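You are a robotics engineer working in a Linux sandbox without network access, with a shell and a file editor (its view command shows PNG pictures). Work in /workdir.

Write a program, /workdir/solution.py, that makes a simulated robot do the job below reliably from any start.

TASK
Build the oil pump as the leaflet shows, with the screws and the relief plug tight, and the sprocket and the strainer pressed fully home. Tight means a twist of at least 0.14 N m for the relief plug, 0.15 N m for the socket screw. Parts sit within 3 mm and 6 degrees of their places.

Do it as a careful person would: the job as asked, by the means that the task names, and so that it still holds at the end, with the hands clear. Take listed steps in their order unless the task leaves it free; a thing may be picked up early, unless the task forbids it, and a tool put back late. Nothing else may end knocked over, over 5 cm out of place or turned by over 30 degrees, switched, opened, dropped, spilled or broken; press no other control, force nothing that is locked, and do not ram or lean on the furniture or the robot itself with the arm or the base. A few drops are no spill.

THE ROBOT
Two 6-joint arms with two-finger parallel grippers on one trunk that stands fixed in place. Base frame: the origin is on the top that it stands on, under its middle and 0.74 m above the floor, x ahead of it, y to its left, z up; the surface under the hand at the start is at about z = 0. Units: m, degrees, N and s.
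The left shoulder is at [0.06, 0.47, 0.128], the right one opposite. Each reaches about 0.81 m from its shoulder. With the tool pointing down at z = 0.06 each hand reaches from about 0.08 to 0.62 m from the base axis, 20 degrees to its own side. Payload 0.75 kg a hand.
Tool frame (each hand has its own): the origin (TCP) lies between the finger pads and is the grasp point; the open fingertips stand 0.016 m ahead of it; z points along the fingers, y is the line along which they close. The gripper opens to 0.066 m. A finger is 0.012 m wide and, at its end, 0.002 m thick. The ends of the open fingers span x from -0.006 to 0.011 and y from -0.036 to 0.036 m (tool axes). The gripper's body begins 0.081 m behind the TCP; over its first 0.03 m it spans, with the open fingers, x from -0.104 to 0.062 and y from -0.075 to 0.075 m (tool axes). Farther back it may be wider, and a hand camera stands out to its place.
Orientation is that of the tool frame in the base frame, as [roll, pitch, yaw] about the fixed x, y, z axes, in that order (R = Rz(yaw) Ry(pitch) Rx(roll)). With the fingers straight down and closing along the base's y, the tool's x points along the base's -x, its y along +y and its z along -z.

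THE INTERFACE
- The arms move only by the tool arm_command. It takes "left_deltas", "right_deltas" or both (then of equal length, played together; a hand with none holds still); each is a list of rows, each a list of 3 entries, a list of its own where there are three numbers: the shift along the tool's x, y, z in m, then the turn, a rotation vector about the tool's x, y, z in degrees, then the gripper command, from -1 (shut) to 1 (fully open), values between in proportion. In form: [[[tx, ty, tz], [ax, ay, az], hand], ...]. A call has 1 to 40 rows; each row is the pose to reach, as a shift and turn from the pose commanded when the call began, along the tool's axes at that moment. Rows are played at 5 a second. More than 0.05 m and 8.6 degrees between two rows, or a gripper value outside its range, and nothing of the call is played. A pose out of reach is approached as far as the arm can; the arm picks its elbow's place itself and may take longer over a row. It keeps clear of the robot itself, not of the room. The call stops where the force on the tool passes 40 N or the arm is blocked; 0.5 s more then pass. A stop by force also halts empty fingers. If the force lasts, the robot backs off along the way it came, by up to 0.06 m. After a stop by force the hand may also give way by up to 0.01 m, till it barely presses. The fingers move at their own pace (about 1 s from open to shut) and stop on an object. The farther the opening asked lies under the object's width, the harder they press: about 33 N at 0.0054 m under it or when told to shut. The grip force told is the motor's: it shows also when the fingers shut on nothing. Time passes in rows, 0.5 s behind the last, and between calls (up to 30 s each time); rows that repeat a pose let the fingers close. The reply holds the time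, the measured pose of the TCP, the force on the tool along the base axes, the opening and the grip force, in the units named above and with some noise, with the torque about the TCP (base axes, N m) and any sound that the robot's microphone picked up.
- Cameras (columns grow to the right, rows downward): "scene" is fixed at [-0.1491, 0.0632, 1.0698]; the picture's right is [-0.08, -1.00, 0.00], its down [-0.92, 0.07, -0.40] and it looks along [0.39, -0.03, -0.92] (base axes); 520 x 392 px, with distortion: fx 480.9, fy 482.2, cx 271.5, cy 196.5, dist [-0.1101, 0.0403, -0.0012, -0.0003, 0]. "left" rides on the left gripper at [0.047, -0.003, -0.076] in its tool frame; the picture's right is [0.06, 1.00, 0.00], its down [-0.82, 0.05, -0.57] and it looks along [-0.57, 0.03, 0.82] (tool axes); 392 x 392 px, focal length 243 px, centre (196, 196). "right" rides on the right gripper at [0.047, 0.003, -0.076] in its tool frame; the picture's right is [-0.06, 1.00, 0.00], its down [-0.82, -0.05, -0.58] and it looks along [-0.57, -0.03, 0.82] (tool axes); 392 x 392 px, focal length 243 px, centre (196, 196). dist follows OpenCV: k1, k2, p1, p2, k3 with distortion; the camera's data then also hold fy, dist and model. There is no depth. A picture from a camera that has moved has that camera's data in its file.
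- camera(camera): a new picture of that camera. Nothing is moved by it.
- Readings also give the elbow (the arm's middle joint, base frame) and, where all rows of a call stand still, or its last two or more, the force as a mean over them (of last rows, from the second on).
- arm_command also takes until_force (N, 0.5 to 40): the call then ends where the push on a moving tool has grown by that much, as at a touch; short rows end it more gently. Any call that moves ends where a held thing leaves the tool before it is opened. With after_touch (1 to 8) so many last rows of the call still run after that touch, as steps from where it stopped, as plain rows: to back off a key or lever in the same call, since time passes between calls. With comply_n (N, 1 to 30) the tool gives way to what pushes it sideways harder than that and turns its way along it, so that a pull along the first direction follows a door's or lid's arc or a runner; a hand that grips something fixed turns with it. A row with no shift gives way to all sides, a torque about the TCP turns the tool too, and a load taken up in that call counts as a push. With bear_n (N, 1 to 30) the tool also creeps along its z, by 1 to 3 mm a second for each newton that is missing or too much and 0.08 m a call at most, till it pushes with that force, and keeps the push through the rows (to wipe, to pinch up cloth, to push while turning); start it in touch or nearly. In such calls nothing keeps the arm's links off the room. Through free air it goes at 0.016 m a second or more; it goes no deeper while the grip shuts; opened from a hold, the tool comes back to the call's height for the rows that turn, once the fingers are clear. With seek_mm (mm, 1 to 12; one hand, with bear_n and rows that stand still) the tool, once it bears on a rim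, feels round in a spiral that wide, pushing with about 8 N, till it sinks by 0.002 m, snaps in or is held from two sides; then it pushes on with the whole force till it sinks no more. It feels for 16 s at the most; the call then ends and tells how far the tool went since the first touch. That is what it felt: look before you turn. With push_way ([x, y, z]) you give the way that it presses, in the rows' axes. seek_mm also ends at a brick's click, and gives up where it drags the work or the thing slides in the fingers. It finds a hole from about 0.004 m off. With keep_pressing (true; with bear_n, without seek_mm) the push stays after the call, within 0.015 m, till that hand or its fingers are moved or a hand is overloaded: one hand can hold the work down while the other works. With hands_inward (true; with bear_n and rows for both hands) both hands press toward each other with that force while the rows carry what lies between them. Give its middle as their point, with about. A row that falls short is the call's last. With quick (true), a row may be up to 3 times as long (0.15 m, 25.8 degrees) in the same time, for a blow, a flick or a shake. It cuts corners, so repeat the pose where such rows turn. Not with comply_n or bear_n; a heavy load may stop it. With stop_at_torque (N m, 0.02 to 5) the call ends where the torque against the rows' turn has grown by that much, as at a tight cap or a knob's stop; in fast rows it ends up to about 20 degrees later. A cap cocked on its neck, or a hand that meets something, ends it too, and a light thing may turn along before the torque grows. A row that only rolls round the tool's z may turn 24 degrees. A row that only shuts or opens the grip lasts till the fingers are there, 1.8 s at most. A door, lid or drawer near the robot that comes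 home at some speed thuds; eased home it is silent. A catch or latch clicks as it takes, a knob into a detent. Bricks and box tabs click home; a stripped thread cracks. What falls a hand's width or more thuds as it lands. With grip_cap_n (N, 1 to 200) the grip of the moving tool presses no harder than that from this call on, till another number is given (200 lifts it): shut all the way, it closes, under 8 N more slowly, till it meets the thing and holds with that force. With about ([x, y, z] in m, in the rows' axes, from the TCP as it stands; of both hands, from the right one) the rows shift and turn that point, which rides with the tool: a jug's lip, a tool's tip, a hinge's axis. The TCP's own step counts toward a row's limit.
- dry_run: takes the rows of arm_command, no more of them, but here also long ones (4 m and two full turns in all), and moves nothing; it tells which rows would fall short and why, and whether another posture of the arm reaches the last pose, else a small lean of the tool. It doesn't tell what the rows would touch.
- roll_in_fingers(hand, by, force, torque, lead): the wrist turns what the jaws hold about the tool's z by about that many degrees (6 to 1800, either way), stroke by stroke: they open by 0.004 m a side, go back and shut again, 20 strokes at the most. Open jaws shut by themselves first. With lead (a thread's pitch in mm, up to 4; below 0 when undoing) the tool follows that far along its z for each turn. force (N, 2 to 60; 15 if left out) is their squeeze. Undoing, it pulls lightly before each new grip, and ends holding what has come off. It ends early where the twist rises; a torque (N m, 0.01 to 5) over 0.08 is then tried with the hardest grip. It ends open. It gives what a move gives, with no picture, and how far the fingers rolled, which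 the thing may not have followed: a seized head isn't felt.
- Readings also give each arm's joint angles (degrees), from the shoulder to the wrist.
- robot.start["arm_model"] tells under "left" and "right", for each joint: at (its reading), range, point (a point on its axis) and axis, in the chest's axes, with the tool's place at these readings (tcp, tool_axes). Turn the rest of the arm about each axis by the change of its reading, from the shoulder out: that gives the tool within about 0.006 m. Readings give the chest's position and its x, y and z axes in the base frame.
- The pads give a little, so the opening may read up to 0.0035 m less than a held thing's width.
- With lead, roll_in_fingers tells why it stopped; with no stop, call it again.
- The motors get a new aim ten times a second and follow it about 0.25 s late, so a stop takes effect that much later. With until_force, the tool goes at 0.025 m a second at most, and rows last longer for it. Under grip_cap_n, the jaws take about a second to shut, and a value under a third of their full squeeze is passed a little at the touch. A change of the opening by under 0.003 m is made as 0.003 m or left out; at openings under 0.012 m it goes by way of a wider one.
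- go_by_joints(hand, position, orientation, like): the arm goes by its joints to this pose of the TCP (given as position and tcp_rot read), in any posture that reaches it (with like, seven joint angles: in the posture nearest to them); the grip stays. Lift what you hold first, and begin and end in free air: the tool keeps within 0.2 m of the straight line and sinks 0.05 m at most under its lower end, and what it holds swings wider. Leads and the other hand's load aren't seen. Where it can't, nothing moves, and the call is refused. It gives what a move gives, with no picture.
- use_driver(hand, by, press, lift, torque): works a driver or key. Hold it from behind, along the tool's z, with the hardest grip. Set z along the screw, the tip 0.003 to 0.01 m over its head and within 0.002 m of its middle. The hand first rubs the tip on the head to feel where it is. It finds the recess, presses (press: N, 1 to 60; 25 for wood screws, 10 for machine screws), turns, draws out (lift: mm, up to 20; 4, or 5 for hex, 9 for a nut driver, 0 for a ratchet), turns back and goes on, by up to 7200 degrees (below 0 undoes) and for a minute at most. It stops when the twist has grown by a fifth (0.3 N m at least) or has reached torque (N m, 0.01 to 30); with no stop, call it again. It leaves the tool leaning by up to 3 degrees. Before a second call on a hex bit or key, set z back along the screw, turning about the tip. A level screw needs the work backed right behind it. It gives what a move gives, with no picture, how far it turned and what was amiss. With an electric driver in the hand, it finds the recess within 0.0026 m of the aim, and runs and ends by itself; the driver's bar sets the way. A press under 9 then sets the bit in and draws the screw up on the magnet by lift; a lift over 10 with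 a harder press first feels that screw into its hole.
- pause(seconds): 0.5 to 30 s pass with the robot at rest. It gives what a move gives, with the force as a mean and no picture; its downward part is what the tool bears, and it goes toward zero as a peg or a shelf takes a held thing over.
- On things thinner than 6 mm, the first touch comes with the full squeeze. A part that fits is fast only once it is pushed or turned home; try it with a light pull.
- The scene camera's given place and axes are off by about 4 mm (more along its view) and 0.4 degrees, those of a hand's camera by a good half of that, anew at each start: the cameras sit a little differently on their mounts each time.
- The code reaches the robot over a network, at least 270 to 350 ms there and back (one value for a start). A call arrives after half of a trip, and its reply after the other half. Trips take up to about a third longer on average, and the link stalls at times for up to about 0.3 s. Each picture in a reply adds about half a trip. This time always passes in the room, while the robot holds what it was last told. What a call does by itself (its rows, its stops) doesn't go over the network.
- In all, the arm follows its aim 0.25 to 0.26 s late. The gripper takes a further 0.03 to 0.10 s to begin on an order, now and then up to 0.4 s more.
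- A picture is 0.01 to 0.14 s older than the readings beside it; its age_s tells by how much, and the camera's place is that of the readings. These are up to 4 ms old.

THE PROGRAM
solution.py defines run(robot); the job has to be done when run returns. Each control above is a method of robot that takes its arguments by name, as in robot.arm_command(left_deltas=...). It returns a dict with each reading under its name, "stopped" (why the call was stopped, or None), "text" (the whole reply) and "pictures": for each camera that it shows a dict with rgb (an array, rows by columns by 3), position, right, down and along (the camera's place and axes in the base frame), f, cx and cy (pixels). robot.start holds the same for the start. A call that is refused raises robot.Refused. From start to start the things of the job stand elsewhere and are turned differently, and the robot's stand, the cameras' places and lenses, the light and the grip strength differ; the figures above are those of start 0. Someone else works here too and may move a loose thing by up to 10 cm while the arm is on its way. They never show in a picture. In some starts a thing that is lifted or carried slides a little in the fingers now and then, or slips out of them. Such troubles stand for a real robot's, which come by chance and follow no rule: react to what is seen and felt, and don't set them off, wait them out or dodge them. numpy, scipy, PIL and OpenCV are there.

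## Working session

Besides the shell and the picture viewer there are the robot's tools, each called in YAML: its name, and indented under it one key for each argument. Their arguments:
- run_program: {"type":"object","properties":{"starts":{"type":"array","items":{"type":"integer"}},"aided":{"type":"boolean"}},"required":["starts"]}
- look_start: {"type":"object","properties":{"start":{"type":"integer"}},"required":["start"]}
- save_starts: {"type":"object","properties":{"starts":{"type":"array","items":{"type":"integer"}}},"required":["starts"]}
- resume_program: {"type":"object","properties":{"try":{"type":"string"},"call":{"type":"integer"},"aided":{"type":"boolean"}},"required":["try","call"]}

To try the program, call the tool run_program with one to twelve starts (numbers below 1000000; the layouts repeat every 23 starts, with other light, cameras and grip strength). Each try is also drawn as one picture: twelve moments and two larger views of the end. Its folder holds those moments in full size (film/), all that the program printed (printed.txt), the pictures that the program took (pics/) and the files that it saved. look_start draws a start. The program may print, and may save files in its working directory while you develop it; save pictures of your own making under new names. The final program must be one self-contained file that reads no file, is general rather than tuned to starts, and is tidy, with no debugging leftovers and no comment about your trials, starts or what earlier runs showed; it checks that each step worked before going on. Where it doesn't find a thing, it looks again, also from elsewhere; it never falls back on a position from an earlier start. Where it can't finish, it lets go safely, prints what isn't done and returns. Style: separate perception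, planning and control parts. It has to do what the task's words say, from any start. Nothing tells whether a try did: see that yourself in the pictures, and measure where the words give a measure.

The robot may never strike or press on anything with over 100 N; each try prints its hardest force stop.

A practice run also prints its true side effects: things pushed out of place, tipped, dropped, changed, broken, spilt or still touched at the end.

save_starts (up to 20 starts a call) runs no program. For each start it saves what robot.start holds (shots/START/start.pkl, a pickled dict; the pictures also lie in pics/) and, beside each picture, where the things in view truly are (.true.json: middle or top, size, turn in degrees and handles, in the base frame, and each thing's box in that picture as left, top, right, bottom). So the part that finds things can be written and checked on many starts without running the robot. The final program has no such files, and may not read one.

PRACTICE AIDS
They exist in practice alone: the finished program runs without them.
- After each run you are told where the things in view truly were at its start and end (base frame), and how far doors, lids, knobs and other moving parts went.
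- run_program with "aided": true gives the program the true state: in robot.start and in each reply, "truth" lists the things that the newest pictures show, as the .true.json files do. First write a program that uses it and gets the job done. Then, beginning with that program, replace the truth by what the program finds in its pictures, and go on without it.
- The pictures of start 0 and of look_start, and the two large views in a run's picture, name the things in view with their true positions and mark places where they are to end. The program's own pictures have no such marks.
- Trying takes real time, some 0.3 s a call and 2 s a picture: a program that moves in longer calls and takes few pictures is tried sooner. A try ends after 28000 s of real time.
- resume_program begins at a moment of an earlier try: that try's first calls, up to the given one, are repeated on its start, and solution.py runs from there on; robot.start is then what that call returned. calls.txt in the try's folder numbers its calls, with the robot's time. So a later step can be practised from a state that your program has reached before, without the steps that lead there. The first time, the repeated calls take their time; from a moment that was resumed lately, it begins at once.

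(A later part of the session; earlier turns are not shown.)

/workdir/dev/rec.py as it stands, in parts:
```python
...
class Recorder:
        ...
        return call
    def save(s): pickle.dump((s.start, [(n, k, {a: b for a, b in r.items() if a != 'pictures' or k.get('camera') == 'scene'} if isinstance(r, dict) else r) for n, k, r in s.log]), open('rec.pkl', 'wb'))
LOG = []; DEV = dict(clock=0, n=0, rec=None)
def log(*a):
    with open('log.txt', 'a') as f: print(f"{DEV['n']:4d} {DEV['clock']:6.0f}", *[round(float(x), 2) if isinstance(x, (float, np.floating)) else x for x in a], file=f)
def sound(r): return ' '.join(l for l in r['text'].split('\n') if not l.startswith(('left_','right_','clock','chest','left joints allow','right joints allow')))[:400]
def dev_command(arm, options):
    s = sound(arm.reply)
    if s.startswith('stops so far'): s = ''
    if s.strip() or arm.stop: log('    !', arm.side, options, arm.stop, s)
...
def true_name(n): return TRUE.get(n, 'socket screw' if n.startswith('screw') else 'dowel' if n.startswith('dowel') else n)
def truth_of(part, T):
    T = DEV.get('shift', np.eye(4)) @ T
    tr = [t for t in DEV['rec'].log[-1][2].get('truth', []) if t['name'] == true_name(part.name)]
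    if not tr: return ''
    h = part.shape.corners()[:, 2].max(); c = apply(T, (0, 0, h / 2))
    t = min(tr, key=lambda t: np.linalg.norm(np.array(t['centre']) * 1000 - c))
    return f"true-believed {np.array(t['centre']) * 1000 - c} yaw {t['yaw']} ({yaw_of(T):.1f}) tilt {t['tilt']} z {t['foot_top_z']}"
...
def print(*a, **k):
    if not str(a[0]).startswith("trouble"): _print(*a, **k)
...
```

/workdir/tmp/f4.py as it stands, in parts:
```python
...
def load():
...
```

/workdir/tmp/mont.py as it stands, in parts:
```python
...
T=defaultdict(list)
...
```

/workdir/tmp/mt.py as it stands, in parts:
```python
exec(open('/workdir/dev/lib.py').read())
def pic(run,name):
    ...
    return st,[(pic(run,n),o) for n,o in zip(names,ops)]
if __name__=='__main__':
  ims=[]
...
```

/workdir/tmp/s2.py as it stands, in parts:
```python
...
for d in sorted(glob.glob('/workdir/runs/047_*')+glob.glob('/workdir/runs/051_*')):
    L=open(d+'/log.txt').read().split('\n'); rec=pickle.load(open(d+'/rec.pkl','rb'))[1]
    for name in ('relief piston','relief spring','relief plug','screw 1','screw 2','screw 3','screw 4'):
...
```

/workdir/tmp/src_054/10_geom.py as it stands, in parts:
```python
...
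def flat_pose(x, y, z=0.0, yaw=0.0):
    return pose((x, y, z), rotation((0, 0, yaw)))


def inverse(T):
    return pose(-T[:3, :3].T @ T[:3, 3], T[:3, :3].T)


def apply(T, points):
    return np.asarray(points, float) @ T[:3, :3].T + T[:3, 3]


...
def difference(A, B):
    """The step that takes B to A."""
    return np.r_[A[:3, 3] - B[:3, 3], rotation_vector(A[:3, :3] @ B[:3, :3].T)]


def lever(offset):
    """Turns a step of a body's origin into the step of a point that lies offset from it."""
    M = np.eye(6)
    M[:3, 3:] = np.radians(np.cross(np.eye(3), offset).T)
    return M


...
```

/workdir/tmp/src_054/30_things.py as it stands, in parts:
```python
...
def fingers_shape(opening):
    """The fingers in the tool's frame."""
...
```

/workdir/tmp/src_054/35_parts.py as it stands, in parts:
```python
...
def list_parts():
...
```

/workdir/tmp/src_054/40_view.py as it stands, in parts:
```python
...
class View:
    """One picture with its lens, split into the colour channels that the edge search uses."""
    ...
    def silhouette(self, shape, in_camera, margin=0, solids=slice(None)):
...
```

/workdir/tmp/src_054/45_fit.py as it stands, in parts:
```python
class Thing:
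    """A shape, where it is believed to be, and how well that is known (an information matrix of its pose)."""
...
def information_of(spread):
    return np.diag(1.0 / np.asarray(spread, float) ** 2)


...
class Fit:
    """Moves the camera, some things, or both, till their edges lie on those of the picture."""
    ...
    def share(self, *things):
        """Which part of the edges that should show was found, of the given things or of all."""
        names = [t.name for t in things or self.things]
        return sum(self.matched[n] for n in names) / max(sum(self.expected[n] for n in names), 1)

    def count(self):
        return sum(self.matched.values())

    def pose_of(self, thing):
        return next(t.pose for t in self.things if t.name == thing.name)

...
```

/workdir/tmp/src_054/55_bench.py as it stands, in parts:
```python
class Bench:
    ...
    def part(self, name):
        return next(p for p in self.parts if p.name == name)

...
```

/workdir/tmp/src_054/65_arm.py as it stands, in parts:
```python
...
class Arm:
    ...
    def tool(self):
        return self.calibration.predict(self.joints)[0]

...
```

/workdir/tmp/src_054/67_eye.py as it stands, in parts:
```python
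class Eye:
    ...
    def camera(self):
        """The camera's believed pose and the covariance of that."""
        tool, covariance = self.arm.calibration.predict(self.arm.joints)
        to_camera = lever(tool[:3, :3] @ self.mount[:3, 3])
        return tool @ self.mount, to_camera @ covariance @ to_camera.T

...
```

View /workdir/tmp/a.png

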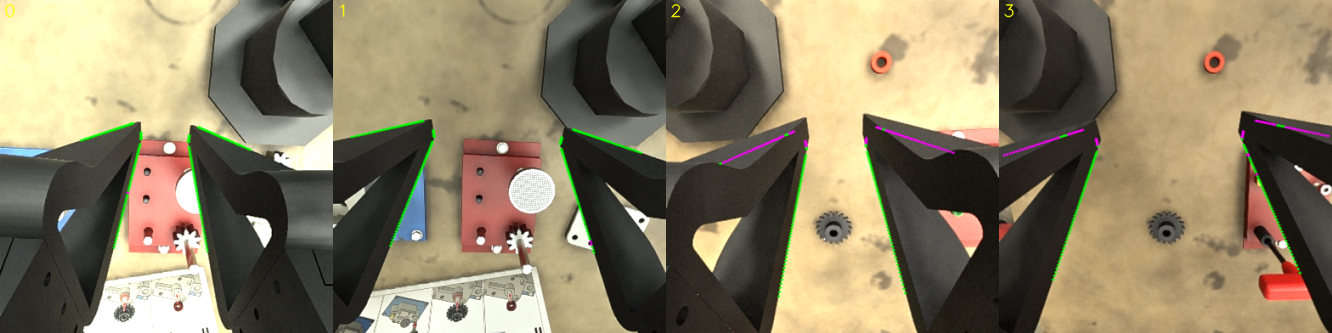

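```bash
cd /workdir; cat > solution.py <<'E'
def run(robot):
    r=robot.start
    print([l for l in r['text'].split('\n') if not l.startswith(('right','chest','left_joint','left_elbow','left joints'))])
    r=robot.camera(camera='left')
    print([(t['name'],t['centre'],t['tilt'],t['foot_top_z']) for t in r.get('truth',[]) if 'pin' in t['name']])
E
grep -c "None \[0" runs/05[127]*/log.txt | tr '\n' ' ' | sed 's/runs\///g; s/\/log.txt//g'; grep -h -A1 "sought" runs/05[127]*/log.txt runs/047*/log.txt | grep sought | cut -c12-110 | head -70
```

```text
051_start23:2 051_start25:0 051_start26:6 051_start27:4 051_start34:1 051_start37:1 051_start38:0 051_start40:9 051_start41:1 051_start42:4 051_start52:1 051_start59:6 052_start46:7 052_start47:4 052_start51:6 052_start53:42 052_start54:1 052_start55:2 052_start56:6 052_start57:1 052_start58:3 052_start61:2 057_start73:7 057_start75:2 057_start76:0 057_start78:1 057_start80:4 057_start88:0    sought 106.0 [ -0.03  -1.2  -16.03  -1.73   0.31  -1.02] F [ -2.5 -11.8  -5.7] open 22.8
   sought 106.0 [-0.36 -1.13 -5.34  1.76 -1.33  0.77] F [ 0.9  3.2 -1.9] open 22.8
   sought 27.0 [  0.21  -1.38 -13.81  -0.46   0.03  -0.12] F [-0.5 -0.1 -0.5] open 10.8
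   sought 51.5 [ 0.33 -1.58 -9.74  0.35  0.36  0.13] F [ 0.3 -0.9 -2.4] open 6.5
   sought 106.0 [ 0.22  0.74 -8.22  1.24 -0.82  0.19] F [ 0.3 -3.5 -2.3] open 23.0
   sought 106.0 [ 0.26  0.43 -5.53 -0.44  0.34 -1.16] F [ 2.  -2.7  0.3] open 22.7
   sought 51.5 [-0.26 -0.1  -6.54  0.62 -1.08 -0.59] F [ 0.6 -4.5  0.4] open 6.6
   sought 51.5 [-0.22  0.81 -8.36 -0.34 -0.9  -1.75] F [ 1.8 -2.8 -1.4] open 6.6
   sought 106.0 [-0.16  0.81 -5.79  0.53 -0.44 -1.56] F [0.9 4.7 2.4] open 22.8
   sought 51.5 [ 0.47 -0.16 -8.13 -0.33 -0.82 -0.36] F [ 0.5  1.1 -2.2] open 6.6
   sought 106.0 [ 1.1  -0.14 -6.82  2.71 -2.42 -0.  ] F [-0.2 -1.5 -2.6] open 22.7
   sought 51.5 [-0.38  0.65 -8.61  0.05 -0.04 -0.04] F [-1.3  2.3 -7.8] open 6.5
   sought 106.0 [ 1.07 -0.28 -2.97  1.32  1.18 -1.67] F [ 0.2  5.  -0.1] open 22.5
   sought 106.0 [ 0.46 -0.44 -5.02  0.74  0.12 -2.28] F [-0.9 -3.4 -3.8] open 22.7
   sought 106.0 [-0.3   1.41 -7.71  1.41 -0.48 -0.89] F [3.  6.7 0.9] open 22.9
   sought 51.5 [ 0.84 -1.2  -7.    0.38  0.21 -0.6 ] F [ 0.6 -1.5 -0.6] open 6.6
   sought 106.0 [-0.4   0.09 -2.25  1.29 -1.22 -4.19] F [ -3.1 -10.4  -8.4] open 22.6
   sought 106.0 [-6.69  5.88  3.39  1.49 -0.58 -3.7 ] F [ -2.8 -11.   -4.3] open 22.6
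   sought 106.0 [-9.36  3.98  0.84  0.41 -0.65 -2.79] F [-1.8 -7.4 -3.6] open 22.6
   sought 106.0 [-5.23  3.53  0.5   1.94 -1.36 -5.13] F [-0.1  0.9 -1.5] open 22.6
   sought 106.0 [-1.5  -0.22 -1.39  0.21 -0.92 -3.23] F [-1.5 -5.5 -4. ] open 23.0
   sought 106.0 [-0.06 -0.16 -6.42  2.32 -1.16 -3.55] F [-2.6 -6.6 -4. ] open 22.6
   sought 51.5 [ 0.76 -0.73 -6.48 -0.17 -0.12  0.23] F [-1.   2.  -2.6] open 6.7
   sought 106.0 [ 0.25 -0.36 -6.81  2.27  0.09  0.86] F [3.6 8.2 1.2] open 22.9
   sought 27.0 [  0.28  -1.47 -14.29  -0.32  -0.41  -0.31] F [ 0.2 -1.1 -0.6] open 10.6
   sought 51.5 [ 1.56 -1.27 -5.88 -0.33  0.25 -0.65] F [-0.3  0.2 -1.5] open 6.5
   sought 106.0 [ 0.15 -0.77 -8.94  1.22 -0.61 -0.9 ] F [ 1.7 11.1  2.7] open 22.6
   sought 106.0 [ 0.39  0.47 -6.66  0.53 -0.12  1.58] F [1.7 4.2 1.1] open 22.9
   sought 51.5 [ 0.05 -0.15 -6.36 -0.66  0.19 -0.28] F [ 0.9 -0.5 -1.6] open 6.4
   sought 106.0 [  0.77   0.22 -18.94  -0.47  -0.89  -0.58] F [0.7 6.3 0.5] open 22.6
   sought 106.0 [ 0.11 -0.56 -5.5   1.63  0.13  0.4 ] F [ 1.8 -3.2  1.7] open 22.8
   sought 51.5 [ 0.14 -0.33 -6.6   0.48  0.22  0.17] F [ 0.2 -2.1 -1.7] open 6.7
   sought 51.5 [ 0.31  0.29 -8.29 -0.1  -0.09 -0.22] F [ 1.6 -5.5  0.5] open 6.7
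   sought 106.0 [ 0.62  0.42 -6.67  0.5   0.27 -1.75] F [-0.8 -8.4 -5.1] open 22.8
   sought 51.5 [-0.25  0.07 -6.67 -0.73 -0.6   0.68] F [ 1.5 -3.6  0.1] open 6.6
   sought 106.0 [ 0.21 -0.83 -7.99  1.11 -0.36  1.57] F [ 0.3  2.3 -1.8] open 22.8
   sought 51.5 [ 0.8  -0.28 -8.82 -0.07 -0.09 -0.19] F [ 0.3 -0.9 -0.9] open 6.7
   sought 106.0 [ 0.78  0.62 -4.89  3.17 -0.16  2.7 ] F [-0.4 -4.9 -3.2] open 22.9
   sought 27.0 [ -0.13  -1.34 -13.98  -0.56  -0.94   0.43] F [ 1.9 -4.9 -0.9] open 10.5
   sought 106.0 [ 0.46 -0.52 -7.21  4.2   0.78  5.18] F [-3.2 -4.1 -3.8] open 22.8
   sought 51.5 [ 0.38 -0.56 -8.91  0.34  0.57 -2.3 ] F [-0.2  0.8 -1.4] open 6.7
   sought 106.0 [ 0.5  -0.85 -2.96  2.74 -1.44  2.35] F [1.4 5.2 0.2] open 22.8
   sought 106.0 [ 0.16 -0.05 -4.15  1.08 -0.55  6.52] F [1.3 5.6 1.1] open 22.8
   sought 106.0 [ 0.   -0.63 -4.59  1.25 -1.22 -0.42] F [-0.6 -9.5 -8.9] open 22.8
   sought 51.5 [ 0.84 -0.12 -7.19 -1.23 -0.71 -1.17] F [-0.1  0.5 -2.6] open 6.8
   sought 60.7 [  1.24   1.04 -11.37   0.26  -0.55   0.26] F [-0.1 -2.5 -3.9] open 12.2
   sought 106.0 [-0.46 -0.93 -5.82  1.36 -0.21 -1.51] F [ 1.   0.9 -3.2] open 22.9
   sought 27.0 [ -0.5   -0.49 -13.96  -0.62   1.88  -2.6 ] F [ 2.3 -2.9 -0.2] open 10.7
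   sought 51.5 [ 0.18 -0.35 -7.53  0.23  0.75 -0.1 ] F [-0.4 -0.1 -1.1] open 6.6
   sought 51.5 [ 0.89 -2.28 -6.79 -0.16  0.32 -0.29] F [-2.4  4.2 -4.7] open 6.6
   sought 106.0 [ 0.19 -0.07 -6.31  1.79 -0.11 -0.52] F [-0.2 -7.9 -6.1] open 22.6
   sought 51.5 [-0.46 -0.17 -6.51 -0.84 -0.63  1.03] F [-0.7  0.3 -0.2] open 6.6
   sought 51.5 [-0.83  0.53 -6.48  0.1  -1.18  0.5 ] F [ 0.3  2.2 -2.7] open 6.7
   sought 63.5 [ 3.62  8.4  -7.99  1.48 -0.28 -0.64] F [-1.1 -3.2 -3.5] open 12.6
   sought 51.5 [-0.32  0.17 -6.49 -1.15 -1.24  0.1 ] F [-1.1  0.  -2.2] open 6.8
   sought 60.7 [  0.63   3.18 -14.27   0.73  -0.57  -0.87] F [ 2.7  8.7 -0.5] open 11.7
   sought 106.0 [ 0.39  0.92 -6.6   1.79 -0.93  1.23] F [1.9 7.7 0.3] open 22.9
   sought 51.5 [ 0.79 -0.27 -7.94  0.18  0.58  0.89] F [ 0.6 -4.   1.8] open 6.6
   sought 106.0 [-0.14  0.68 -8.96  1.71 -1.36 -1.33] F [ 0.6  0.1 -0.6] open 23.0
   sought 51.5 [ 0.85 -0.17 -5.06  1.23  0.48  0.33] F [ 0.6 -2.7  0.1] open 6.4
   sought 51.5 [ 0.5  -0.59 -9.32 -0.13  0.54  0.17] F [ 0.4 -0.1 -1.8] open 6.6
   sought 106.0 [ 0.35  0.1  -7.37  0.64 -0.02  1.18] F [-1.8 -3.9 -3.9] open 22.9
   sought 106.0 [ 0.62  0.37 -8.1   1.91 -0.8   3.24] F [ 0.5  1.  -1.7] open 22.8
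   sought 51.5 [-0.17 -0.63 -7.31 -0.56  0.1   0.28] F [ 2.7 -4.2  1.5] open 6.4
   sought 60.7 [  1.04   0.04 -12.96   1.13  -0.69   0.56] F [-1.8 -5.8 -7.1] open 11.5
   sought 106.0 [ 0.62  0.54 -6.13  1.29  0.17  0.15] F [ 0.6  0.4 -0.9] open 22.4
   sought 106.0 [  0.89  -0.77 -15.38   1.    -0.99  -0.45] F [ 1.1  4.4 -2.1] open 25.3
   sought 51.5 [ 0.63 -0.68 -5.79 -0.29  0.35 -0.57] F [ 0.2  0.  -1. ] open 6.7
   sought 106.0 [ 0.55 -0.75 -7.08  1.89  0.34  0.21] F [-0.4  1.  -0.2] open 22.8
   sought 106.0 [-0.6   0.41 -8.78  1.23  0.32  1.3 ] F [ 2.6  3.6 -1.4] open 22.9
```

resume_program:
  try: "055_start88"
  call: 60
  aided: true

```text
start 88: the program ran to its end; ended at 121 s after 1 calls; force stops 0; side effects: op pin is still touched; picture: runs/058_start88/film.png
truly, at the start (base frame, m): idler pin middle [0.3, 0.295, 0.023], turned -90.0 degrees; drive gear middle [0.3, 0.349, 0.05], turned -90.0 degrees; idler gear middle [0.213, 0.431, 0.012], turned -76.0 degrees; relief piston middle [0.275, -0.104, 0.015], turned -90.0 degrees; relief spring middle [0.275, -0.14, 0.015], turned -90.0 degrees; pump cover middle [0.318, 0.508, 0.014], turned -69.0 degrees; shaft seal middle [0.112, -0.218, 0.005], turned -99.0 degrees; relief plug middle [0.225, -0.178, 0.019], turned -90.0 degrees; chain sprocket middle [0.303, -0.288, 0.009], turned -94.0 degrees; oil strainer middle [0.21, 0.35, 0.044], turned -90.0 degrees; socket screw middle [0.207, -0.14, 0.018], turned -90.0 degrees; socket screw middle [0.207, -0.104, 0.018], turned -90.0 degrees; socket screw middle [0.241, -0.14, 0.018], turned -90.0 degrees; socket screw middle [0.241, -0.104, 0.018], turned -90.0 degrees; hex key middle [0.307, -0.178, 0.07], turned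 -90.0 degrees; leaflet middle [0.512, 0.116, 0.133], turned -97.0 degrees
truly, at the end (base frame, m): idler pin middle [0.257, 0.078, 0.047], turned -90.0 degrees; drive gear middle [0.3, 0.349, 0.05], turned -90.0 degrees; idler gear middle [0.213, 0.431, 0.012], turned -76.0 degrees; relief piston middle [0.275, -0.104, 0.015], turned -90.0 degrees; relief spring middle [0.275, -0.14, 0.015], turned -90.0 degrees; pump cover middle [0.318, 0.508, 0.014], turned -69.0 degrees; shaft seal middle [0.112, -0.218, 0.005], turned -99.0 degrees; relief plug middle [0.225, -0.178, 0.019], turned -90.0 degrees; chain sprocket middle [0.303, -0.288, 0.009], turned -94.0 degrees; oil strainer middle [0.21, 0.35, 0.044], turned -90.0 degrees; socket screw middle [0.207, -0.14, 0.018], turned -90.0 degrees; socket screw middle [0.207, -0.104, 0.018], turned -90.0 degrees; socket screw middle [0.241, -0.14, 0.018], turned -90.0 degrees; socket screw middle [0.241, -0.104, 0.018], turned -90.0 degrees; leaflet middle [0.512, 0.116, 0.133], turned -97.0 degrees; hex key middle [0.307, -0.178, 0.07], turned -90.0 degrees
['clock: 120.0', 'left_position: [0.2556, 0.0754, 0.0751]', 'left_tcp_rot: [-179.8, 0.8, 119.9]', 'left_ft_force: [-0.6, 0.6, 2.8]', 'left_torque: [-0.02, -0.12, -0.03]', 'left_opening: 0.0106', 'left_finger_force: 32.5']
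[('idler pin', [0.257, 0.078, 0.047], 2, [0.028, 0.066])]
```

resume_program:
  try: "055_start88"
  call: 61
  aided: true

```text
start 88: the program ran to its end; ended at 138 s after 1 calls; force stops 0; side effects: op pin is still touched; picture: runs/059_start88/film.png
truly, at the start (base frame, m): idler pin middle [0.3, 0.295, 0.023], turned -90.0 degrees; drive gear middle [0.3, 0.349, 0.05], turned -90.0 degrees; idler gear middle [0.213, 0.431, 0.012], turned -76.0 degrees; relief piston middle [0.275, -0.104, 0.015], turned -90.0 degrees; relief spring middle [0.275, -0.14, 0.015], turned -90.0 degrees; pump cover middle [0.318, 0.508, 0.014], turned -69.0 degrees; shaft seal middle [0.112, -0.218, 0.005], turned -99.0 degrees; relief plug middle [0.225, -0.178, 0.019], turned -90.0 degrees; chain sprocket middle [0.303, -0.288, 0.009], turned -94.0 degrees; oil strainer middle [0.21, 0.35, 0.044], turned -90.0 degrees; socket screw middle [0.207, -0.14, 0.018], turned -90.0 degrees; socket screw middle [0.207, -0.104, 0.018], turned -90.0 degrees; socket screw middle [0.241, -0.14, 0.018], turned -90.0 degrees; socket screw middle [0.241, -0.104, 0.018], turned -90.0 degrees; hex key middle [0.307, -0.178, 0.07], turned -90.0 degrees; leaflet middle [0.512, 0.116, 0.133], turned -97.0 degrees
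truly, at the end (base frame, m): idler pin middle [0.257, 0.078, 0.046], turned -94.0 degrees; drive gear middle [0.3, 0.349, 0.05], turned -90.0 degrees; idler gear middle [0.213, 0.431, 0.012], turned -76.0 degrees; relief piston middle [0.275, -0.104, 0.015], turned -90.0 degrees; relief spring middle [0.275, -0.14, 0.015], turned -90.0 degrees; pump cover middle [0.318, 0.508, 0.014], turned -69.0 degrees; shaft seal middle [0.112, -0.218, 0.005], turned -99.0 degrees; relief plug middle [0.225, -0.178, 0.019], turned -90.0 degrees; chain sprocket middle [0.303, -0.288, 0.009], turned -94.0 degrees; oil strainer middle [0.21, 0.35, 0.044], turned -90.0 degrees; socket screw middle [0.207, -0.14, 0.018], turned -90.0 degrees; socket screw middle [0.207, -0.104, 0.018], turned -90.0 degrees; socket screw middle [0.241, -0.14, 0.018], turned -90.0 degrees; socket screw middle [0.241, -0.104, 0.018], turned -90.0 degrees; leaflet middle [0.512, 0.116, 0.133], turned -97.0 degrees; hex key middle [0.307, -0.178, 0.07], turned -90.0 degrees
['clock: 137.4', 'left_position: [0.2547, 0.0762, 0.0714]', 'left_tcp_rot: [-179.9, 1.4, 120.6]', 'left_ft_force: [3.3, -8.3, 8.4]', 'left_mean force: [0.4, -0.86, 8.39]', 'left_torque: [0.15, 0.0, -0.03]', 'left_opening: 0.0106', 'left_finger_force: 31.9', 'the left tool went since the first touch: [-0.0011, 0.0013, -0.0037]']
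[('idler pin', [0.257, 0.078, 0.046], 8, [0.027, 0.066])]
```

```bash
cd /workdir; cat > tmp/ms.py <<'E'
import re,glob,collections,sys,numpy as np
pat=sys.argv[1:] or ['05[127]']
S=collections.defaultdict(list); N=collections.Counter(); G=collections.defaultdict(list)
for p in pat:
  for f in sorted(glob.glob(f'runs/{p}*/log.txt')):
    cur=''; L=open(f).read().split('\n')
    for i,l in enumerate(L):
        m=re.match(r'\s*\d+\s+\d+ (\w[\w ]*?) (left|right) cost',l)
        if m: cur=re.sub(r' \d','',m[1])
        m=re.search(r'measured (.*?) (\[\(.*?\)\])',l)
        if m: S[re.sub(r' \d','',m[1])].append(max(s for s,_ in eval(m[2])))
        m=re.search(r'grasp#\d+ ([\d.]+) (\d+)',l)
        if m: G[cur].append((float(m[1]),int(m[2])))
        if 'None [0' in l:
            nxt=next((re.sub(r'#.*','',x.split()[2]) for x in L[i+1:i+4] if len(x.split())>2 and x.split()[2]!='route'),''); N[(cur,nxt)]+=1
for k,v in S.items(): v=np.array(v); print(f'{k:14s} measure n={len(v)} <.45: {(v<.45).sum()} pct',np.percentile(v,[0,10,50]).round(2), '| grasp rejected',sum(1 for s,c in G[k] if s<=.45 or c<=12),'of',len(G[k]))
print(N.most_common())
E
python tmp/ms.py; sed -n '/CHECKPOINT 3/,/CHECKPOINT 4/p' runs/057_start88/log.txt | cut -c1-200
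```

```text
idler pin      measure n=28 <.45: 0 pct [0.5  0.55 0.6 ] | grasp rejected 4 of 56
drive gear     measure n=28 <.45: 0 pct [0.8  0.83 0.88] | grasp rejected 0 of 56
idler gear     measure n=28 <.45: 0 pct [0.92 0.95 0.98] | grasp rejected 21 of 56
dowel          measure n=56 <.45: 0 pct [0.53 0.56 0.63] | grasp rejected 112 of 112
relief piston  measure n=29 <.45: 28 pct [0. 0. 0.] | grasp rejected 9 of 58
relief spring  measure n=27 <.45: 27 pct [0.   0.   0.12] | grasp rejected 54 of 54
relief plug    measure n=27 <.45: 0 pct [0.5  0.59 0.71] | grasp rejected 19 of 54
cover          measure n=27 <.45: 0 pct [0.67 0.68 0.74] | grasp rejected 0 of 54
screw          measure n=106 <.45: 0 pct [0.64 0.75 0.86] | grasp rejected 91 of 212
shaft seal     measure n=26 <.45: 0 pct [0.72 1.   1.  ] | grasp rejected 12 of 61
sprocket       measure n=26 <.45: 0 pct [0.51 0.62 0.72] | grasp rejected 13 of 52
strainer       measure n=25 <.45: 0 pct [0.88 0.9  0.91] | grasp rejected 2 of 50
[(('sprocket', 'scan'), 29), (('strainer', 'look'), 27), (('shaft seal', 'scan'), 17), (('idler gear', 'scan'), 13), (('strainer', 'HUNT'), 13), (('cover', 'scan'), 6), (('sprocket', 'look'), 2), (('screw', 'line_up'), 2), (('screw', 'look'), 2), (('cover', 'look'), 1), (('sprocket', 'HUNT'), 1), (('drive gear', 'scan'), 1), (('dowel', 'look'), 1), (('idler pin', 'line_up'), 1), (('idler pin', 'look'), 1), (('shaft seal', 'look'), 1), (('shaft seal', 'line_up'), 1), (('drive gear', 'look'), 1), (('idler gear', 'look'), 1), (('relief piston', 'look'), 1), (('relief piston', 'line_up'), 1)]
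  32     69 CHECKPOINT 3 find the right hand's place call 32
  32     69 idler pin left cost 0.0 tool [-179.98    0.06  120.2 ] turn 0.0 tilt 0.0
  32     69     route 1 2.13
  33     74     route 1 1.52
  35     77   look#8 (0.78, 323) [-0.35 -0.87  0.12 -0.1  -0.03  0.09] 
  37     80   look#9 (0.79, 249) [ 0.09 -0.12  0.02 -0.07  0.09 -0.07] 
  38     82     line_up 1 [-0.   -0.18  0.    0.27  0.29  0.01]
  39     84     line_up 0 [ 0.34 -0.58  0.   -0.08 -0.24  0.19]
  40     86   gripped idler pin 10.6 moved [ 0.38 -0.83 -0.18  0.13  0.07  0.02]
  43     92     route 4 1.47
  45     97   look#10 (0.76, 257) [-0.42 -0.67  0.07 -0.05  0.03 -0.03] true-believed [-0.01  0.48  0.6 ] yaw -90.0 (-0.3) tilt 1 z [0.051, 0.089]
  45     97   grasp#11 0.8 28 [-0.11 -0.05 -0.02  0.08  0.37  0.  ]
  47    100   look#12 (0.62, 180) [-0.02 -0.09  0.02 -0.03  0.04  0.  ] true-believed [-0.55  0.82 -0.03] yaw -90.0 (0.1) tilt 1 z [0.029, 0.066]
  47    100   grasp#13 0.52 22 [ 0.18 -1.53 -0.01  2.16  0.31 -0.  ]
  50    106     line_up 3 [ 0.1  -0.19  0.   -0.09 -0.36  0.31]
  51    108   dipped 27.0 [-1.58 -0.54 -2.21  0.55  0.67 -0.43] F [-1.5  0.4 -0.2] open 10.6
  52    110   lowered 16 [-1.37 -0.82 -1.46  0.06  0.28 -0.08] F [ 1.3 -4.9 -3.7] open 10.6
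  56    116   look#14 (0.78, 303) [ 0.3   0.1  -0.05 -0.02  0.03  0.02] 
  56    116   measured idler pin [(0.56, 1.2), (0.6, 2.1), (0.61, 3.0), (0.41, 12.8), (0.43, 14.7)] true-believed [ 0.89  0.33 -2.51] yaw -91.0 (-0.1) tilt 0 z [0.014, 0.051]
  56    116     route 1 1.93
  59    120   look#15 (0.78, 235) [-0.1  -0.13  0.07  0.03 -0.03 -0.06] 
  61    125     line_up 1 [ 0.09 -0.09  0.    0.36 -0.01 -0.42]
  63    129   tips 5 [-0.37 -0.04  1.02 -0.02  0.19  0.03] F [ 0.5 -0.1 10.5] False
  65    133 OVER idler pin 1.02
  65    133 CHECKPOINT 4 fit the idler pin call 65
```

```bash
cd /workdir && cat src/58_planner.py src/55_bench.py
```

```text
# ---------------------------------------------------------------------------------------------------------
# Planning: grasps and routes that keep clear of everything
# ---------------------------------------------------------------------------------------------------------

SPARE_OPENING = 14.0


@dataclass
class Plan:
    """How to hold a part, and either its turn against the body as it is fitted or its tilt as it is set down."""

    cost: float
    hold: np.ndarray = None
    width: float = 0.0
    spare: float = SPARE_OPENING
    turn: float = None
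    tilt: float = 0.0

    def __lt__(self, other):
        return self.cost < other.cost


class Planner:
    """Chooses how one arm holds things and which way it goes."""

    PITCHES = (0, -14, 14, -24, 24, -33, 33)

    def __init__(self, arm, bench):
        self.arm, self.bench = arm, bench

    def room(self, *without):
        return Room([t for t in self.bench.obstacles() if t not in without])

    def beside_shoulder(self, radius, bearing, height):
        """An upright pose at a bearing from the shoulder, counted outward from straight ahead."""
        shoulder = self.arm.chain.points[1]
        bearing *= np.sign(shoulder[1])
        return pose(shoulder * (1, 1, 0) + radius * heading(bearing) + UP * height, pointing_down(bearing))

    def outward_to(self, point):
        return (point - self.arm.chain.points[1]) * (1, 1, 0)

    def bearing_of(self, point):
        outward = self.outward_to(point)
        return np.degrees(np.arctan2(outward[1], outward[0]))

    def joints_at(self, tool):
        """Joint readings for a true pose."""
        joints = self.arm.chain.reach(tool, ease=0)
        joints = None if joints is None else self.arm.calibration.joints_for(tool, joints)
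        if joints is None or not self.arm.chain.allows(joints, 1):
            raise Trouble(f"the {self.arm.side} arm can't reach")
        return joints

    def cost(self, room, tool, points, rise=50.0, margin=1.5):
        """How awkward it is to come down to this pose from so high over it; infinite if it can't be done."""
        joints = self.arm.chain.reach(tool)
        if joints is None or abs(joints[5]) > 160 or self.arm.chain.reach(shifted(tool, UP * rise)) is None:
            return np.inf
        gaps = room.gaps(apply(tool, points), margin + 0.1 * (16 - points[:, 2]).clip(0, 110))
        if tool[2, 2] > -0.93:
            gaps = np.r_[gaps, room.gaps(self.arm.chain.forearm(joints), np.full(5, 50.0)) - 0.45]
        if gaps.min() < 0.3:
            return np.inf
        stretch, bent = max(0, 55 - joints[2]) / 25, max(0, 45 - joints[4]) / 15
        return 4 * np.sum(np.maximum(0, 1.6 - gaps) ** 2) + stretch ** 2 + bent ** 2 + (joints[5] / 200) ** 4

    def best(self, room, tools, opening, rise=50.0):
        """The cost and the index of the least awkward of these poses."""
        points = gripper_points(opening)
        costs = [self.cost(room, tool, points, rise) for tool in tools]
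        return min(costs), int(np.argmin(costs))

    def distrust(self, part, hold):
        """A cost for holds like those that have failed with this arm."""
        return sum(3.0 for side, failed in part.failed_holds
                   if side == self.arm.side and np.linalg.norm(difference(hold, failed)[3:]) < 20)

    @staticmethod
    def holds(point, pitch, period=0):
        """Poses of the tool all round a part's axis, leaning from it by the pitch, with the fingertips at a point."""
        axes = [pointing_down(yaw, pitch) for yaw in np.arange(90, 450, period or 15)]
        return [pose(point - R @ FINGERTIP, R) for R in axes]

    def fitting(self, part):
        """The best plan for taking an upright part straight to its place."""
        room, bench, plans = self.room(part), self.bench, [Plan(np.inf)]
        fitting, height = bench.fitting_turn(part), max(part.let_go, BODY_TOP + 2 - part.hold[2])
        points = gripper_points(part.width + SPARE_OPENING)
        for pitch in self.PITCHES:
            leaning = (abs(pitch) / 14) ** 2 * (4 if part.push else 1) + (pitch > 0)
            if leaning > min(plans).cost:
                break
            holds = self.holds(part.hold, pitch, part.grasp_period)
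            picks = np.array([self.cost(room, part.pose @ hold, points) + self.distrust(part, hold) for hold in holds])
            allowed = (k for k in np.argsort(picks)
                       if np.isfinite(picks[k]) and self.arm.admits(part.pose @ holds[k], part.width + SPARE_OPENING))
            for index in itertools.islice(allowed, 2 if part.period else 1):
                turns = fitting + np.arange(0, 360, part.period or 15)
                tools = [bench.place_of(part, height, turn) @ holds[index] for turn in turns]
                cost, best = self.best(room, tools, part.width + 6, part.mouths[0] + 25 - height)
                cost += self.unsteadiness(shifted(tools[best], UP * (part.mouths[0] - height)))
                plans.append(Plan(leaning + picks[index] + cost, holds[index], part.width, turn=turns[best]))
        return min(plans)

    def unsteadiness(self, tool):
        """A cost for a nearly straight elbow, with which the arm can't be moved finely."""
        joints = self.arm.chain.reach(tool, ease=0)
        return np.inf if joints is None else (max(0, 43 - joints[2]) / 4) ** 2

    def kinds_of_hold(self, part):
        """Sets of holds with their width and cost, one for each lean against the part's axis.

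        An upright part may also be held off its middle, away from the arm's foot, and one that lies by its ends.
        """
        if tilt_of(part.pose) < 30:
            aside = part.hold + 0.14 * part.width * unit(self.outward_to(part.pose[:3, 3])) @ part.pose[:3, :3]
            period = part.grasp_period if part.grasp_period > 30 else 10
            return ([(self.holds(part.hold, pitch, part.grasp_period), part.width, 0) for pitch in self.PITCHES + (-45, 45)]
                    + [(self.holds(aside, pitch, period), 0.93 * part.width, 10) for pitch in (-33, -45)])
        kinds = [(self.holds(waist, pitch), part.width, 5 * rank)
                 for rank, waist in enumerate(part.waists) for pitch in range(-169, 181, 13)]
        if part.height < 50:
            kinds.append(([hold @ flat_pose(0, 0, 0, turn) for hold in self.holds(part.middle, 90) for turn in (90, -90)],
                          part.height, 0))
        return [([hold @ pose(UP * depth) for hold in holds for depth in (5, 3, 1)], *rest) for holds, *rest in kinds]

    def picks(self, part):
        """The best plan of each kind for taking a part as it lies; the fingertips may graze what it lies on."""
        room, level = self.room(part), 0.4 if tilt_of(part.pose) < 30 else 0.2
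        cramped = np.linalg.norm(self.outward_to(part.pose[:3, 3])) < 160
        for holds, width, least in self.kinds_of_hold(part):
            plans = [Plan(np.inf)]
            for spare, risk in ((SPARE_OPENING, least), (6, least + 3)):
                points = gripper_points(width + spare)
                for hold in holds if cramped or min(plans).cost > risk + 3 else ():
                    tool = shifted(part.pose @ hold, UP * 1.5)
                    if tool[2, 2] < -0.55 and abs(tool[2, 1]) < level:
                        shallow = 0.2 * (apply(tool, FINGERTIP) - apply(part.pose, apply(hold, FINGERTIP) * UP))[2] + 1
                        cost = risk + 2 * (1 + tool[2, 2]) + min(max(shallow, 0), 1.5) + self.distrust(part, hold)
                        plans.append(Plan(cost + self.cost(room, tool, points, margin=0.6), hold, width, spare))
            allowed = (plan for plan in sorted(plans)[:8]
                       if np.isfinite(plan.cost) and self.arm.admits(part.pose @ plan.hold, width + plan.spare))
            yield from itertools.islice(allowed, 1)

    def rescue(self, part):
        """The best plan for setting a part down on a free spot: upright if that can be done, else so that it can next."""
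        picks, tilt, plans = sorted(self.picks(part)), tilt_of(part.pose), [Plan(np.inf)]
        settled = tilt < 30 or np.abs(np.array(part.rests) - tilt).min() < 3
        goals = [(0, 0.0), (180, 0.0)][:1 + part.reversible] if settled else []
        for goal, detour in goals + [(rest, 12.0) for rest in part.rests[1:2] if rest < 180]:
            for pick in picks:
                if pick.cost + detour < min(plans).cost:
                    cost = self.free_spot(part, inverse(pick.hold), pick.width, goal)[0]
                    plans.append(replace(pick, cost=pick.cost + detour + cost, tilt=goal))
        return min(plans)

    def free_spots(self, room, radius):
        """Points of the bench within easy reach with so much room round them."""
        ring = np.c_[np.vstack([arc(0, 0, r, count=24) for r in (0, radius / 2, radius)]), np.full(72, 2.5)]
        spots = [self.beside_shoulder(*place, 0)[:3, 3] for place in itertools.product((230, 290, 350), range(-105, 1, 15))]
        return [spot_at for spot_at in spots if room.gaps(spot_at + ring, np.ones(72)).min() > 1]

    def free_spot(self, part, grasp, width, tilt):
        """The cost and the tool's pose for setting a held part down on the bench, at a tilt, clear of everything."""
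        room, options, points = self.room(part), [(np.inf, None)], gripper_points(width + SPARE_OPENING)
        across = grasp[int(abs(grasp[1, 2]) < 0.7)]
        spin = flat_pose(0, 0, 0, 90 - np.degrees(np.arctan2(across[1], across[0])))
        rests = [resting(part.shape, lean, turn) @ spin for lean in {tilt, -tilt % 360} for turn in range(0, 360, 30)]
        rests = [rest for rest in rests if (rest @ inverse(grasp))[2, 2] < -0.55]
        rightings = [inverse(spin) @ hold for hold in self.holds(part.waists[0], 52)[6::12]] if tilt % 180 else []
        if not rests:
            return options[0]
        for spot_at in self.free_spots(room, 35 + np.abs(apply(rests[0], part.shape.corners())[:, :2]).max()):
            away = np.linalg.norm(spot_at - self.bench.body.pose[:3, 3]) / 150
            for rest in (shifted(rest, spot_at + 2 * UP) for rest in rests):
                cost = away + self.cost(room, rest @ inverse(grasp), points, margin=0.6)
                if rightings and np.isfinite(cost):
                    cost += min(self.cost(room, rest @ hold, points, margin=0.6) for hold in rightings)
                options.append((cost, shifted(rest, -2 * UP) @ inverse(grasp)))
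        return min(options, key=lambda option: option[0])

    def upright_over(self, point, opening, *without):
        """The least awkward pose with the fingertips straight down at a point."""
        tools = [pose(point + FINGERTIP, pointing_down(yaw)) for yaw in range(0, 360, 15)]
        return tools[self.best(self.room(*without), tools, opening)[1]]

    def stroke(self, part, point, opening):
        """The upright pose from which the wrist can turn farthest round a part, and how far that is."""
        chain, room, points = self.arm.chain, self.room(part), gripper_points(opening)
        uprights = (pose(point + FINGERTIP, pointing_down(yaw)) for yaw in (0, 120))
        middle = next((T for T in uprights if chain.reach(T) is not None), None)
        if middle is None:
            raise Trouble(f"the {self.arm.side} arm can't reach the {part.name}")
        angles = np.arange(-165, 166, 5) - chain.reach(middle) @ chain.clockwise
        tools = [middle @ flat_pose(0, 0, 0, angle) for angle in angles]
        margins = 0.8 + 0.0003 * (16 - points[:, 2]).clip(0, 130) ** 2
        free = [room.gaps(apply(tool, points), margins).min() > 1 for tool in tools]
        log("    stroke", "".join(".#"[not f] for f in free))  #DEV
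        runs = [list(run) for is_free, run in itertools.groupby(range(len(free)), free.__getitem__) if is_free]
        longest = max(runs, key=len, default=[0])
        return tools[longest[0]], angles[longest[-1]] - angles[longest[0]]

    def view(self, point, mount, distance, yaw):
        """A pose from which the camera shows a point from this distance, facing about the given way."""
        room, points, options = self.room(), gripper_points(Arm.FULL_OPENING), []
        turns = (0, 20, -20, 40, -40, 65, -65, 90, -90, 120, -120, 150, -150)
        for turn, pitch in itertools.product(turns, (0, 12, -12, 24, -24, -36)):
            axes = pointing_down(yaw + turn, pitch)
            camera = pose(R=axes) @ mount
            tool = pose(point - unit(camera[:3, :3] @ (0, -0.15, 1)) * distance - camera[:3, 3], axes)
            options.append((self.cost(room, tool, points, 10, 25) + (turn / 40) ** 2 + (pitch / 20) ** 2, tool))
        cost, tool = min(options, key=lambda option: option[0])
        return tool if np.isfinite(cost) else None

    def column(self, tool, joints):
        """Heights and joint readings straight up from a true pose, as far as the arm reaches."""
        column = [(tool[2, 3], joints)]
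        for height in np.arange(tool[2, 3] + 22, 300, 22):
            joints = self.arm.calibration.joints_for(shifted(tool, UP * (height - tool[2, 3])), joints)
            if joints is None or joints[2] < 28 or not self.arm.chain.allows(joints):
                break
            column.append((height, joints))
        return column

    def drawn_in(self, joints, radius, level):
        """The joint readings with the tool no farther out from the shoulder than the radius, and at least so high."""
        chain = self.arm.chain
        tool = chain.place(joints)[0]
        outward = self.outward_to(tool[:3, 3])
        shift = unit(outward) * min(0, radius - np.linalg.norm(outward)) + UP * max(0, level - tool[2, 3])
        near = chain.solve(shifted(tool, shift), joints)
        return joints if near is None or not chain.allows(near) else near

    def route(self, goal, load):
        """Legs of joint readings to a true pose: up, across and down, with the points of a load in the tool's frame."""
        arm, room, last, options = self.arm, self.room(), self.joints_at(goal), []
        points = np.vstack([gripper_points(arm.FULL_OPENING)[::3], load])
        columns = self.column(arm.tool(), arm.joints), self.column(goal, last)
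        for level, radius in itertools.product((0, 110, 150, 190, 230, 280), (None, 400, 300)):
            rising, sinking = ([q for k, (z, q) in enumerate(column) if k == 0 or z < level + 11] for column in columns)
            across = [self.drawn_in(q[-1], radius, level) for q in (rising, sinking) if radius] + sinking[-1:]
            options.append((self.least_gap(room, rising[-1:] + across, points), [rising[1:], across, sinking[-2::-1]]))
            if options[-1][0] >= 1:
                break
        gap, legs = max(options, key=lambda option: option[0])
        log("    route", len(options), round(gap, 2))  #DEV
        if gap < 0.3:
            raise Trouble(f"the {arm.side} arm finds no free way")
        return [leg for leg in legs if leg]

    def least_gap(self, room, path, points):
        """The least gap on a way through the joints, in multiples of what is wanted."""
        least, chain = np.inf, self.arm.chain
        margins = np.r_[np.where(points[:, 2] > -60, 16.0, 22.0), [55.0] * 5]
        for here, there in zip(path, path[1:]):
            for joints in np.linspace(here, there, int(np.abs((there - here) * (1, 1, 1, 0.4, 0.5, 0.3)).max() / 2.5) + 2):
                gripper = apply(self.arm.calibration.predict(joints)[0], points)
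                least = min(least, room.gaps(np.vstack([gripper, chain.forearm(joints)]), margins, 20).min())
        return least


class Bench:
    """What is believed about the things on the bench."""

    def __init__(self, trunk):
        self.body = Thing("body", body_shape())
        self.trays = {"left": Thing("left tray", tray_shape(55)), "right": Thing("right tray", tray_shape(56))}
        self.key, self.leaflet, self.trunk = Thing("hex key", key_shape()), Thing("leaflet", leaflet_shape()), trunk
        self.parts = list_parts()

    def part(self, name):
        return next(p for p in self.parts if p.name == name)

    def seat_parts(self):
        """Puts the parts that come in the trays into their seats."""
        self.key.pose = self.trays["right"].pose @ flat_pose(52, -38)
        for part in self.parts:
            if part.where == SEATED:
                part.pose = self.seat_of(part)

    def seat_of(self, part):
        return self.trays[part.seat[0]].pose @ flat_pose(*part.seat[1:])

    def standing(self):
        return [p for p in self.parts if p.pose is not None and p.where != HELD]

    def landmarks(self):
        """The things whose places are known well."""
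        sides = [side for side, tray in self.trays.items() if tray.information is None]
        parts = [p for p in self.parts if p.where == PLACED or (p.where == SEATED and p.seat[0] in sides)]
        return [self.body] + [self.trays[side] for side in sides] + parts

    def loose(self):
        return [p for p in self.parts if p.where == LOOSE]

    def fixtures(self):
        return [self.body, *self.trays.values(), self.key, self.leaflet, self.trunk]

    def obstacles(self):
        return self.fixtures() + self.standing()

    def place_of(self, part, height, turn=0.0):
        return self.body.pose @ flat_pose(*part.place, height, turn)

    def turn_of(self, T):
        return yaw_of(inverse(self.body.pose) @ T)

    def fitting_turn(self, part):
        """A turn against the body in which the part fits: the idler gear has to mesh with the drive gear."""
        if part.name == "idler gear":
            return 20 - self.turn_of(self.part("drive gear").pose)
        return 0.0
```

```bash
cd /workdir && cat > tmp/gr.py <<'E'
exec(open('/workdir/dev/lib.py').read())
exec(open('/workdir/dev/rec.py').read().split('def truth_of')[0].split('def dev_command')[1].split('TRUE =')[1].join(['TRUE =','']))
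PARTS={p.name:p for p in list_parts()}
def data(pat='05[127]'):
    for f in sorted(glob.glob(f'runs/{pat}*/log.pkl')):
        L=pickle.load(open(f,'rb')); st=pickle.load(open(f.replace('log.pkl','rec.pkl'),'rb'))[0]
        key=next(t for r in [st]+[l[2] for l in L] for t in r.get('truth',[]) if t['name']=='hex key')
        last=None
        for i,l in enumerate(L):
            if l[0]!='grasp': continue
            k=L[i-1]; part=PARTS[l[7][0][0]]; M=k[4]; tool=k[3]@inverse(M); prior=inverse(tool)@k[7][0][1]
            shift=flat_pose(*(np.array(key['centre'][:2])*1000+[-52,273]))@inverse(dict(k[6])['body'])
            tr=[t for t in k[2].get('truth',[]) if t['name']==true_name(part.name)]
            c=apply(shift@tool@prior,part.middle); t=min(tr,key=lambda t:np.linalg.norm(np.array(t['centre'])*1000-c),default=None)
            second=last==(part.name,i-2); last=(part.name,i)
            yield dict(run=f.split('/')[1],i=i,part=part,M=M,tool=shift@tool,prior=prior,post=l[7][0][1],pic=k[2]['pictures'][k[1]],op=k[5],t=t,second=second)
def view_of(d):
    v=View(d['pic']); v.free=1-v.silhouette(fingers_shape(d['op']),inverse(d['M']),3); return v
def err(d,G): return np.array(d['t']['centre'])*1000-apply(d['tool']@G,d['part'].middle)
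if __name__=='__main__':
    rows=[]
    for d in data():
        p=d['part']
        if d['t'] is None: continue
        v=view_of(d); th=Thing(p.name,p.shape,d['prior']); to_hold=lever(d['prior'][:3,:3]@p.hold)
        I=th.information=to_hold.T@information_of([0.6,0.15,0.4,0.5,0.7,3.0 if p.period else 0.3])@to_hold
        f0=Fit(v,d['M'],[th]).run((2,)); f=Fit(v,d['M'],[th],None,[th]).run((8,6,4,3,2,2)); x=difference(f.pose_of(th),d['prior'])
        rows.append((d['run'],d['i'],p.name,d['second'],f0.count(),f.count(),f.share(),x@I@x,x,err(d,d['prior']),err(d,f.pose_of(th)),d['t']['tilt']))
    pickle.dump(rows,open('tmp/gr.pkl','wb'))
    import collections
    S=collections.defaultdict(list)
    for r in rows: S[(r[2].rstrip(' 1234'),r[3])].append(r)
    for k,rs in S.items():
        ok=[r for r in rs if r[6]>0.45 and r[5]>12]; h=lambda e:np.hypot(*e[:2]); rms=lambda a:np.sqrt(np.mean(np.square(a))) if len(a) else 0
        print(k,len(ok),'/',len(rs),'err all before %.2f; accepted before %.2f after %.2f'%(rms([h(r[9]) for r in rs]),rms([h(r[9]) for r in ok]),rms([h(r[10]) for r in ok])),'count',np.median([r[5] for r in rs]))
    for r in rows:
        if r[6]>0.45 and r[5]>12 and np.hypot(*r[10][:2])>np.hypot(*r[9][:2])+0.45: print(r[0][4:],r[1],r[2],r[3],r[4],r[5],round(r[6],2),round(r[7],1),r[8],r[9][:2],r[10][:2])
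E
python tmp/gr.py; grep -n "def pin_shape" -A12 src/30_things.py;  grep -n "def dowel_shape" -A8 src/30_things.py; grep -n "def rod\|def cylinder\|def disc\|def circle" -A14 src/20_shape.py | head -60
```

```text
('idler pin', False) 28 / 28 err all before 1.22; accepted before 1.22 after 0.82 count 31.5
('idler pin', True) 24 / 28 err all before 1.05; accepted before 1.06 after 1.07 count 26.0
('drive gear', False) 28 / 28 err all before 0.66; accepted before 0.66 after 0.60 count 93.0
('drive gear', True) 28 / 28 err all before 0.66; accepted before 0.66 after 0.66 count 94.5
('idler gear', False) 14 / 28 err all before 1.04; accepted before 1.09 after 0.89 count 64.5
('idler gear', True) 21 / 28 err all before 0.77; accepted before 0.72 after 0.70 count 77.5
('dowel', False) 0 / 56 err all before 0.71; accepted before 0.00 after 0.00 count 9.0
('dowel', True) 0 / 56 err all before 0.68; accepted before 0.00 after 0.00 count 6.0
('relief piston', False) 27 / 29 err all before 1.01; accepted before 0.65 after 0.69 count 24.0
('relief piston', True) 22 / 29 err all before 1.10; accepted before 0.70 after 0.73 count 21.0
('relief spring', False) 0 / 27 err all before 0.58; accepted before 0.00 after 0.00 count 6.0
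('relief spring', True) 0 / 27 err all before 0.73; accepted before 0.00 after 0.00 count 6.0
('relief plug', False) 11 / 27 err all before 0.56; accepted before 0.58 after 0.53 count 12.0
('relief plug', True) 24 / 27 err all before 0.55; accepted before 0.55 after 0.52 count 15.0
('cover', False) 27 / 27 err all before 1.08; accepted before 1.08 after 0.99 count 134.0
('cover', True) 27 / 27 err all before 0.89; accepted before 0.89 after 0.88 count 139.0
('screw', False) 66 / 106 err all before 0.63; accepted before 0.55 after 0.53 count 15.0
('screw', True) 55 / 106 err all before 0.65; accepted before 0.58 after 0.57 count 13.0
('shaft seal', False) 24 / 26 err all before 0.65; accepted before 0.63 after 0.51 count 17.0
('shaft seal', True) 25 / 35 err all before 0.56; accepted before 0.53 after 0.52 count 17.0
('sprocket', False) 11 / 26 err all before 0.46; accepted before 0.40 after 0.48 count 40.5
('sprocket', True) 22 / 26 err all before 0.49; accepted before 0.48 after 0.51 count 46.0
('strainer', False) 24 / 25 err all before 0.61; accepted before 0.62 after 0.59 count 33.0
('strainer', True) 24 / 25 err all before 0.61; accepted before 0.61 after 0.60 count 38.0
start34 54 relief piston True 20 18 0.49 2.4 [ 0.73 -0.21  0.06  0.29  0.44  0.  ] [-0.06 -0.02] [-0.04  0.63]
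start40 51 relief piston True 20 21 0.5 2.4 [ 0.69 -0.22  0.11  0.29  0.33 -0.  ] [0.2  0.25] [0.2 0.9]
start40 97 screw 3 False 2 15 0.5 1.5 [ 0.69 -0.06  0.17 -0.02  0.21 -0.  ] [-0.16 -0.17] [ 0.36 -0.59]
start41 13 idler pin True 12 24 0.53 14.3 [ 0.48 -1.05 -0.03  1.38  0.72  0.01] [0.34 0.19] [1.   0.28]
start41 49 relief piston False 18 22 0.58 6.2 [-1.51 -0.01 -0.24  0.03 -0.27  0.  ] [-0.11  0.4 ] [-0.49 -1.01]
start58 57 relief piston False 16 19 0.51 8.2 [-1.64 -0.15 -0.32  0.23 -0.18  0.  ] [0.63 0.01] [ 0.11 -1.51]
start58 90 screw 1 False 4 14 0.5 7.9 [ 1.71 -0.04  0.36  0.09  0.35  0.01] [-0.27  0.58] [ 0.93 -0.58]
start78 13 idler pin True 31 26 0.59 3.4 [ 0.93 -0.12 -0.08  0.23  1.18  0.  ] [-0.11 -0.2 ] [ 0.2  -0.65]
53:def pin_shape():
54-    return rod_shape(37).wall(0, 0, 5.9, 3, 35, ANY, 0)
55-
56-
57-def drive_gear_shape():
58-    return with_teeth(rod_shape(92).wall(0, 0, 5.9, 50, 88, ANY, 0), 13)
59-
60-
61-def idler_gear_shape():
62-    return with_teeth(Shape(), 0).hole(0, 0, 5.95, 23.6)
63-
64-
65-def dowel_shape():
65:def dowel_shape():
66-    s = Shape().turned((3, 0), (4, 1.1), (4, 22.9), (3, 24)).wall(0, 0, 3.9, 3, 22, ANY, 0)
67-    return s.ring(0, 0, 3.6, 22.9, ANY, 0, 16, shows=FAR_SIDE).ring(0, 0, 3.9, 0.7, ANY, 0, 16)
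68-
69-
70-def piston_shape():
71-    s = Shape().cylinder(0, 0, 7, 0, 22).ring(0, 0, 7.1, 21.3, BRIGHT, 1).ring(0, 0, 7, 0.5, ANY, 0)
72-    return s.ring(0, 0, 7, 5.2, ANY, 0).ring(0, 0, 7, 7.3, ANY, 0)
73-
36:    def cylinder(self, x, y, r, z0, z1):
37-        return self.prism(arc(x, y, r, count=17), z0, z1)
38-
39-    def turned(self, *profile):
40-        """A round solid about the z axis, from radii and heights."""
41-        count = 17 if max(profile)[0] < 10 else 33
42-        return self.hull([(x, y, z) for r, z in profile for x, y in arc(0, 0, r, count=count)])
43-
44-    def edge(self, outline, z, channel, sign, spacing=2.0, count=None, shows=ALL_ROUND):
45-        """Samples a level edge whose inner side lies to the left."""
46-        outline = np.asarray(outline, float)
47-        steps = np.diff(outline, axis=0)
48-        along = np.r_[0, np.cumsum(np.linalg.norm(steps, axis=1))]
49-        count = count or max(2, int(along[-1] / spacing))
50-        s = (np.arange(count) + 0.5) / count * along[-1]
```

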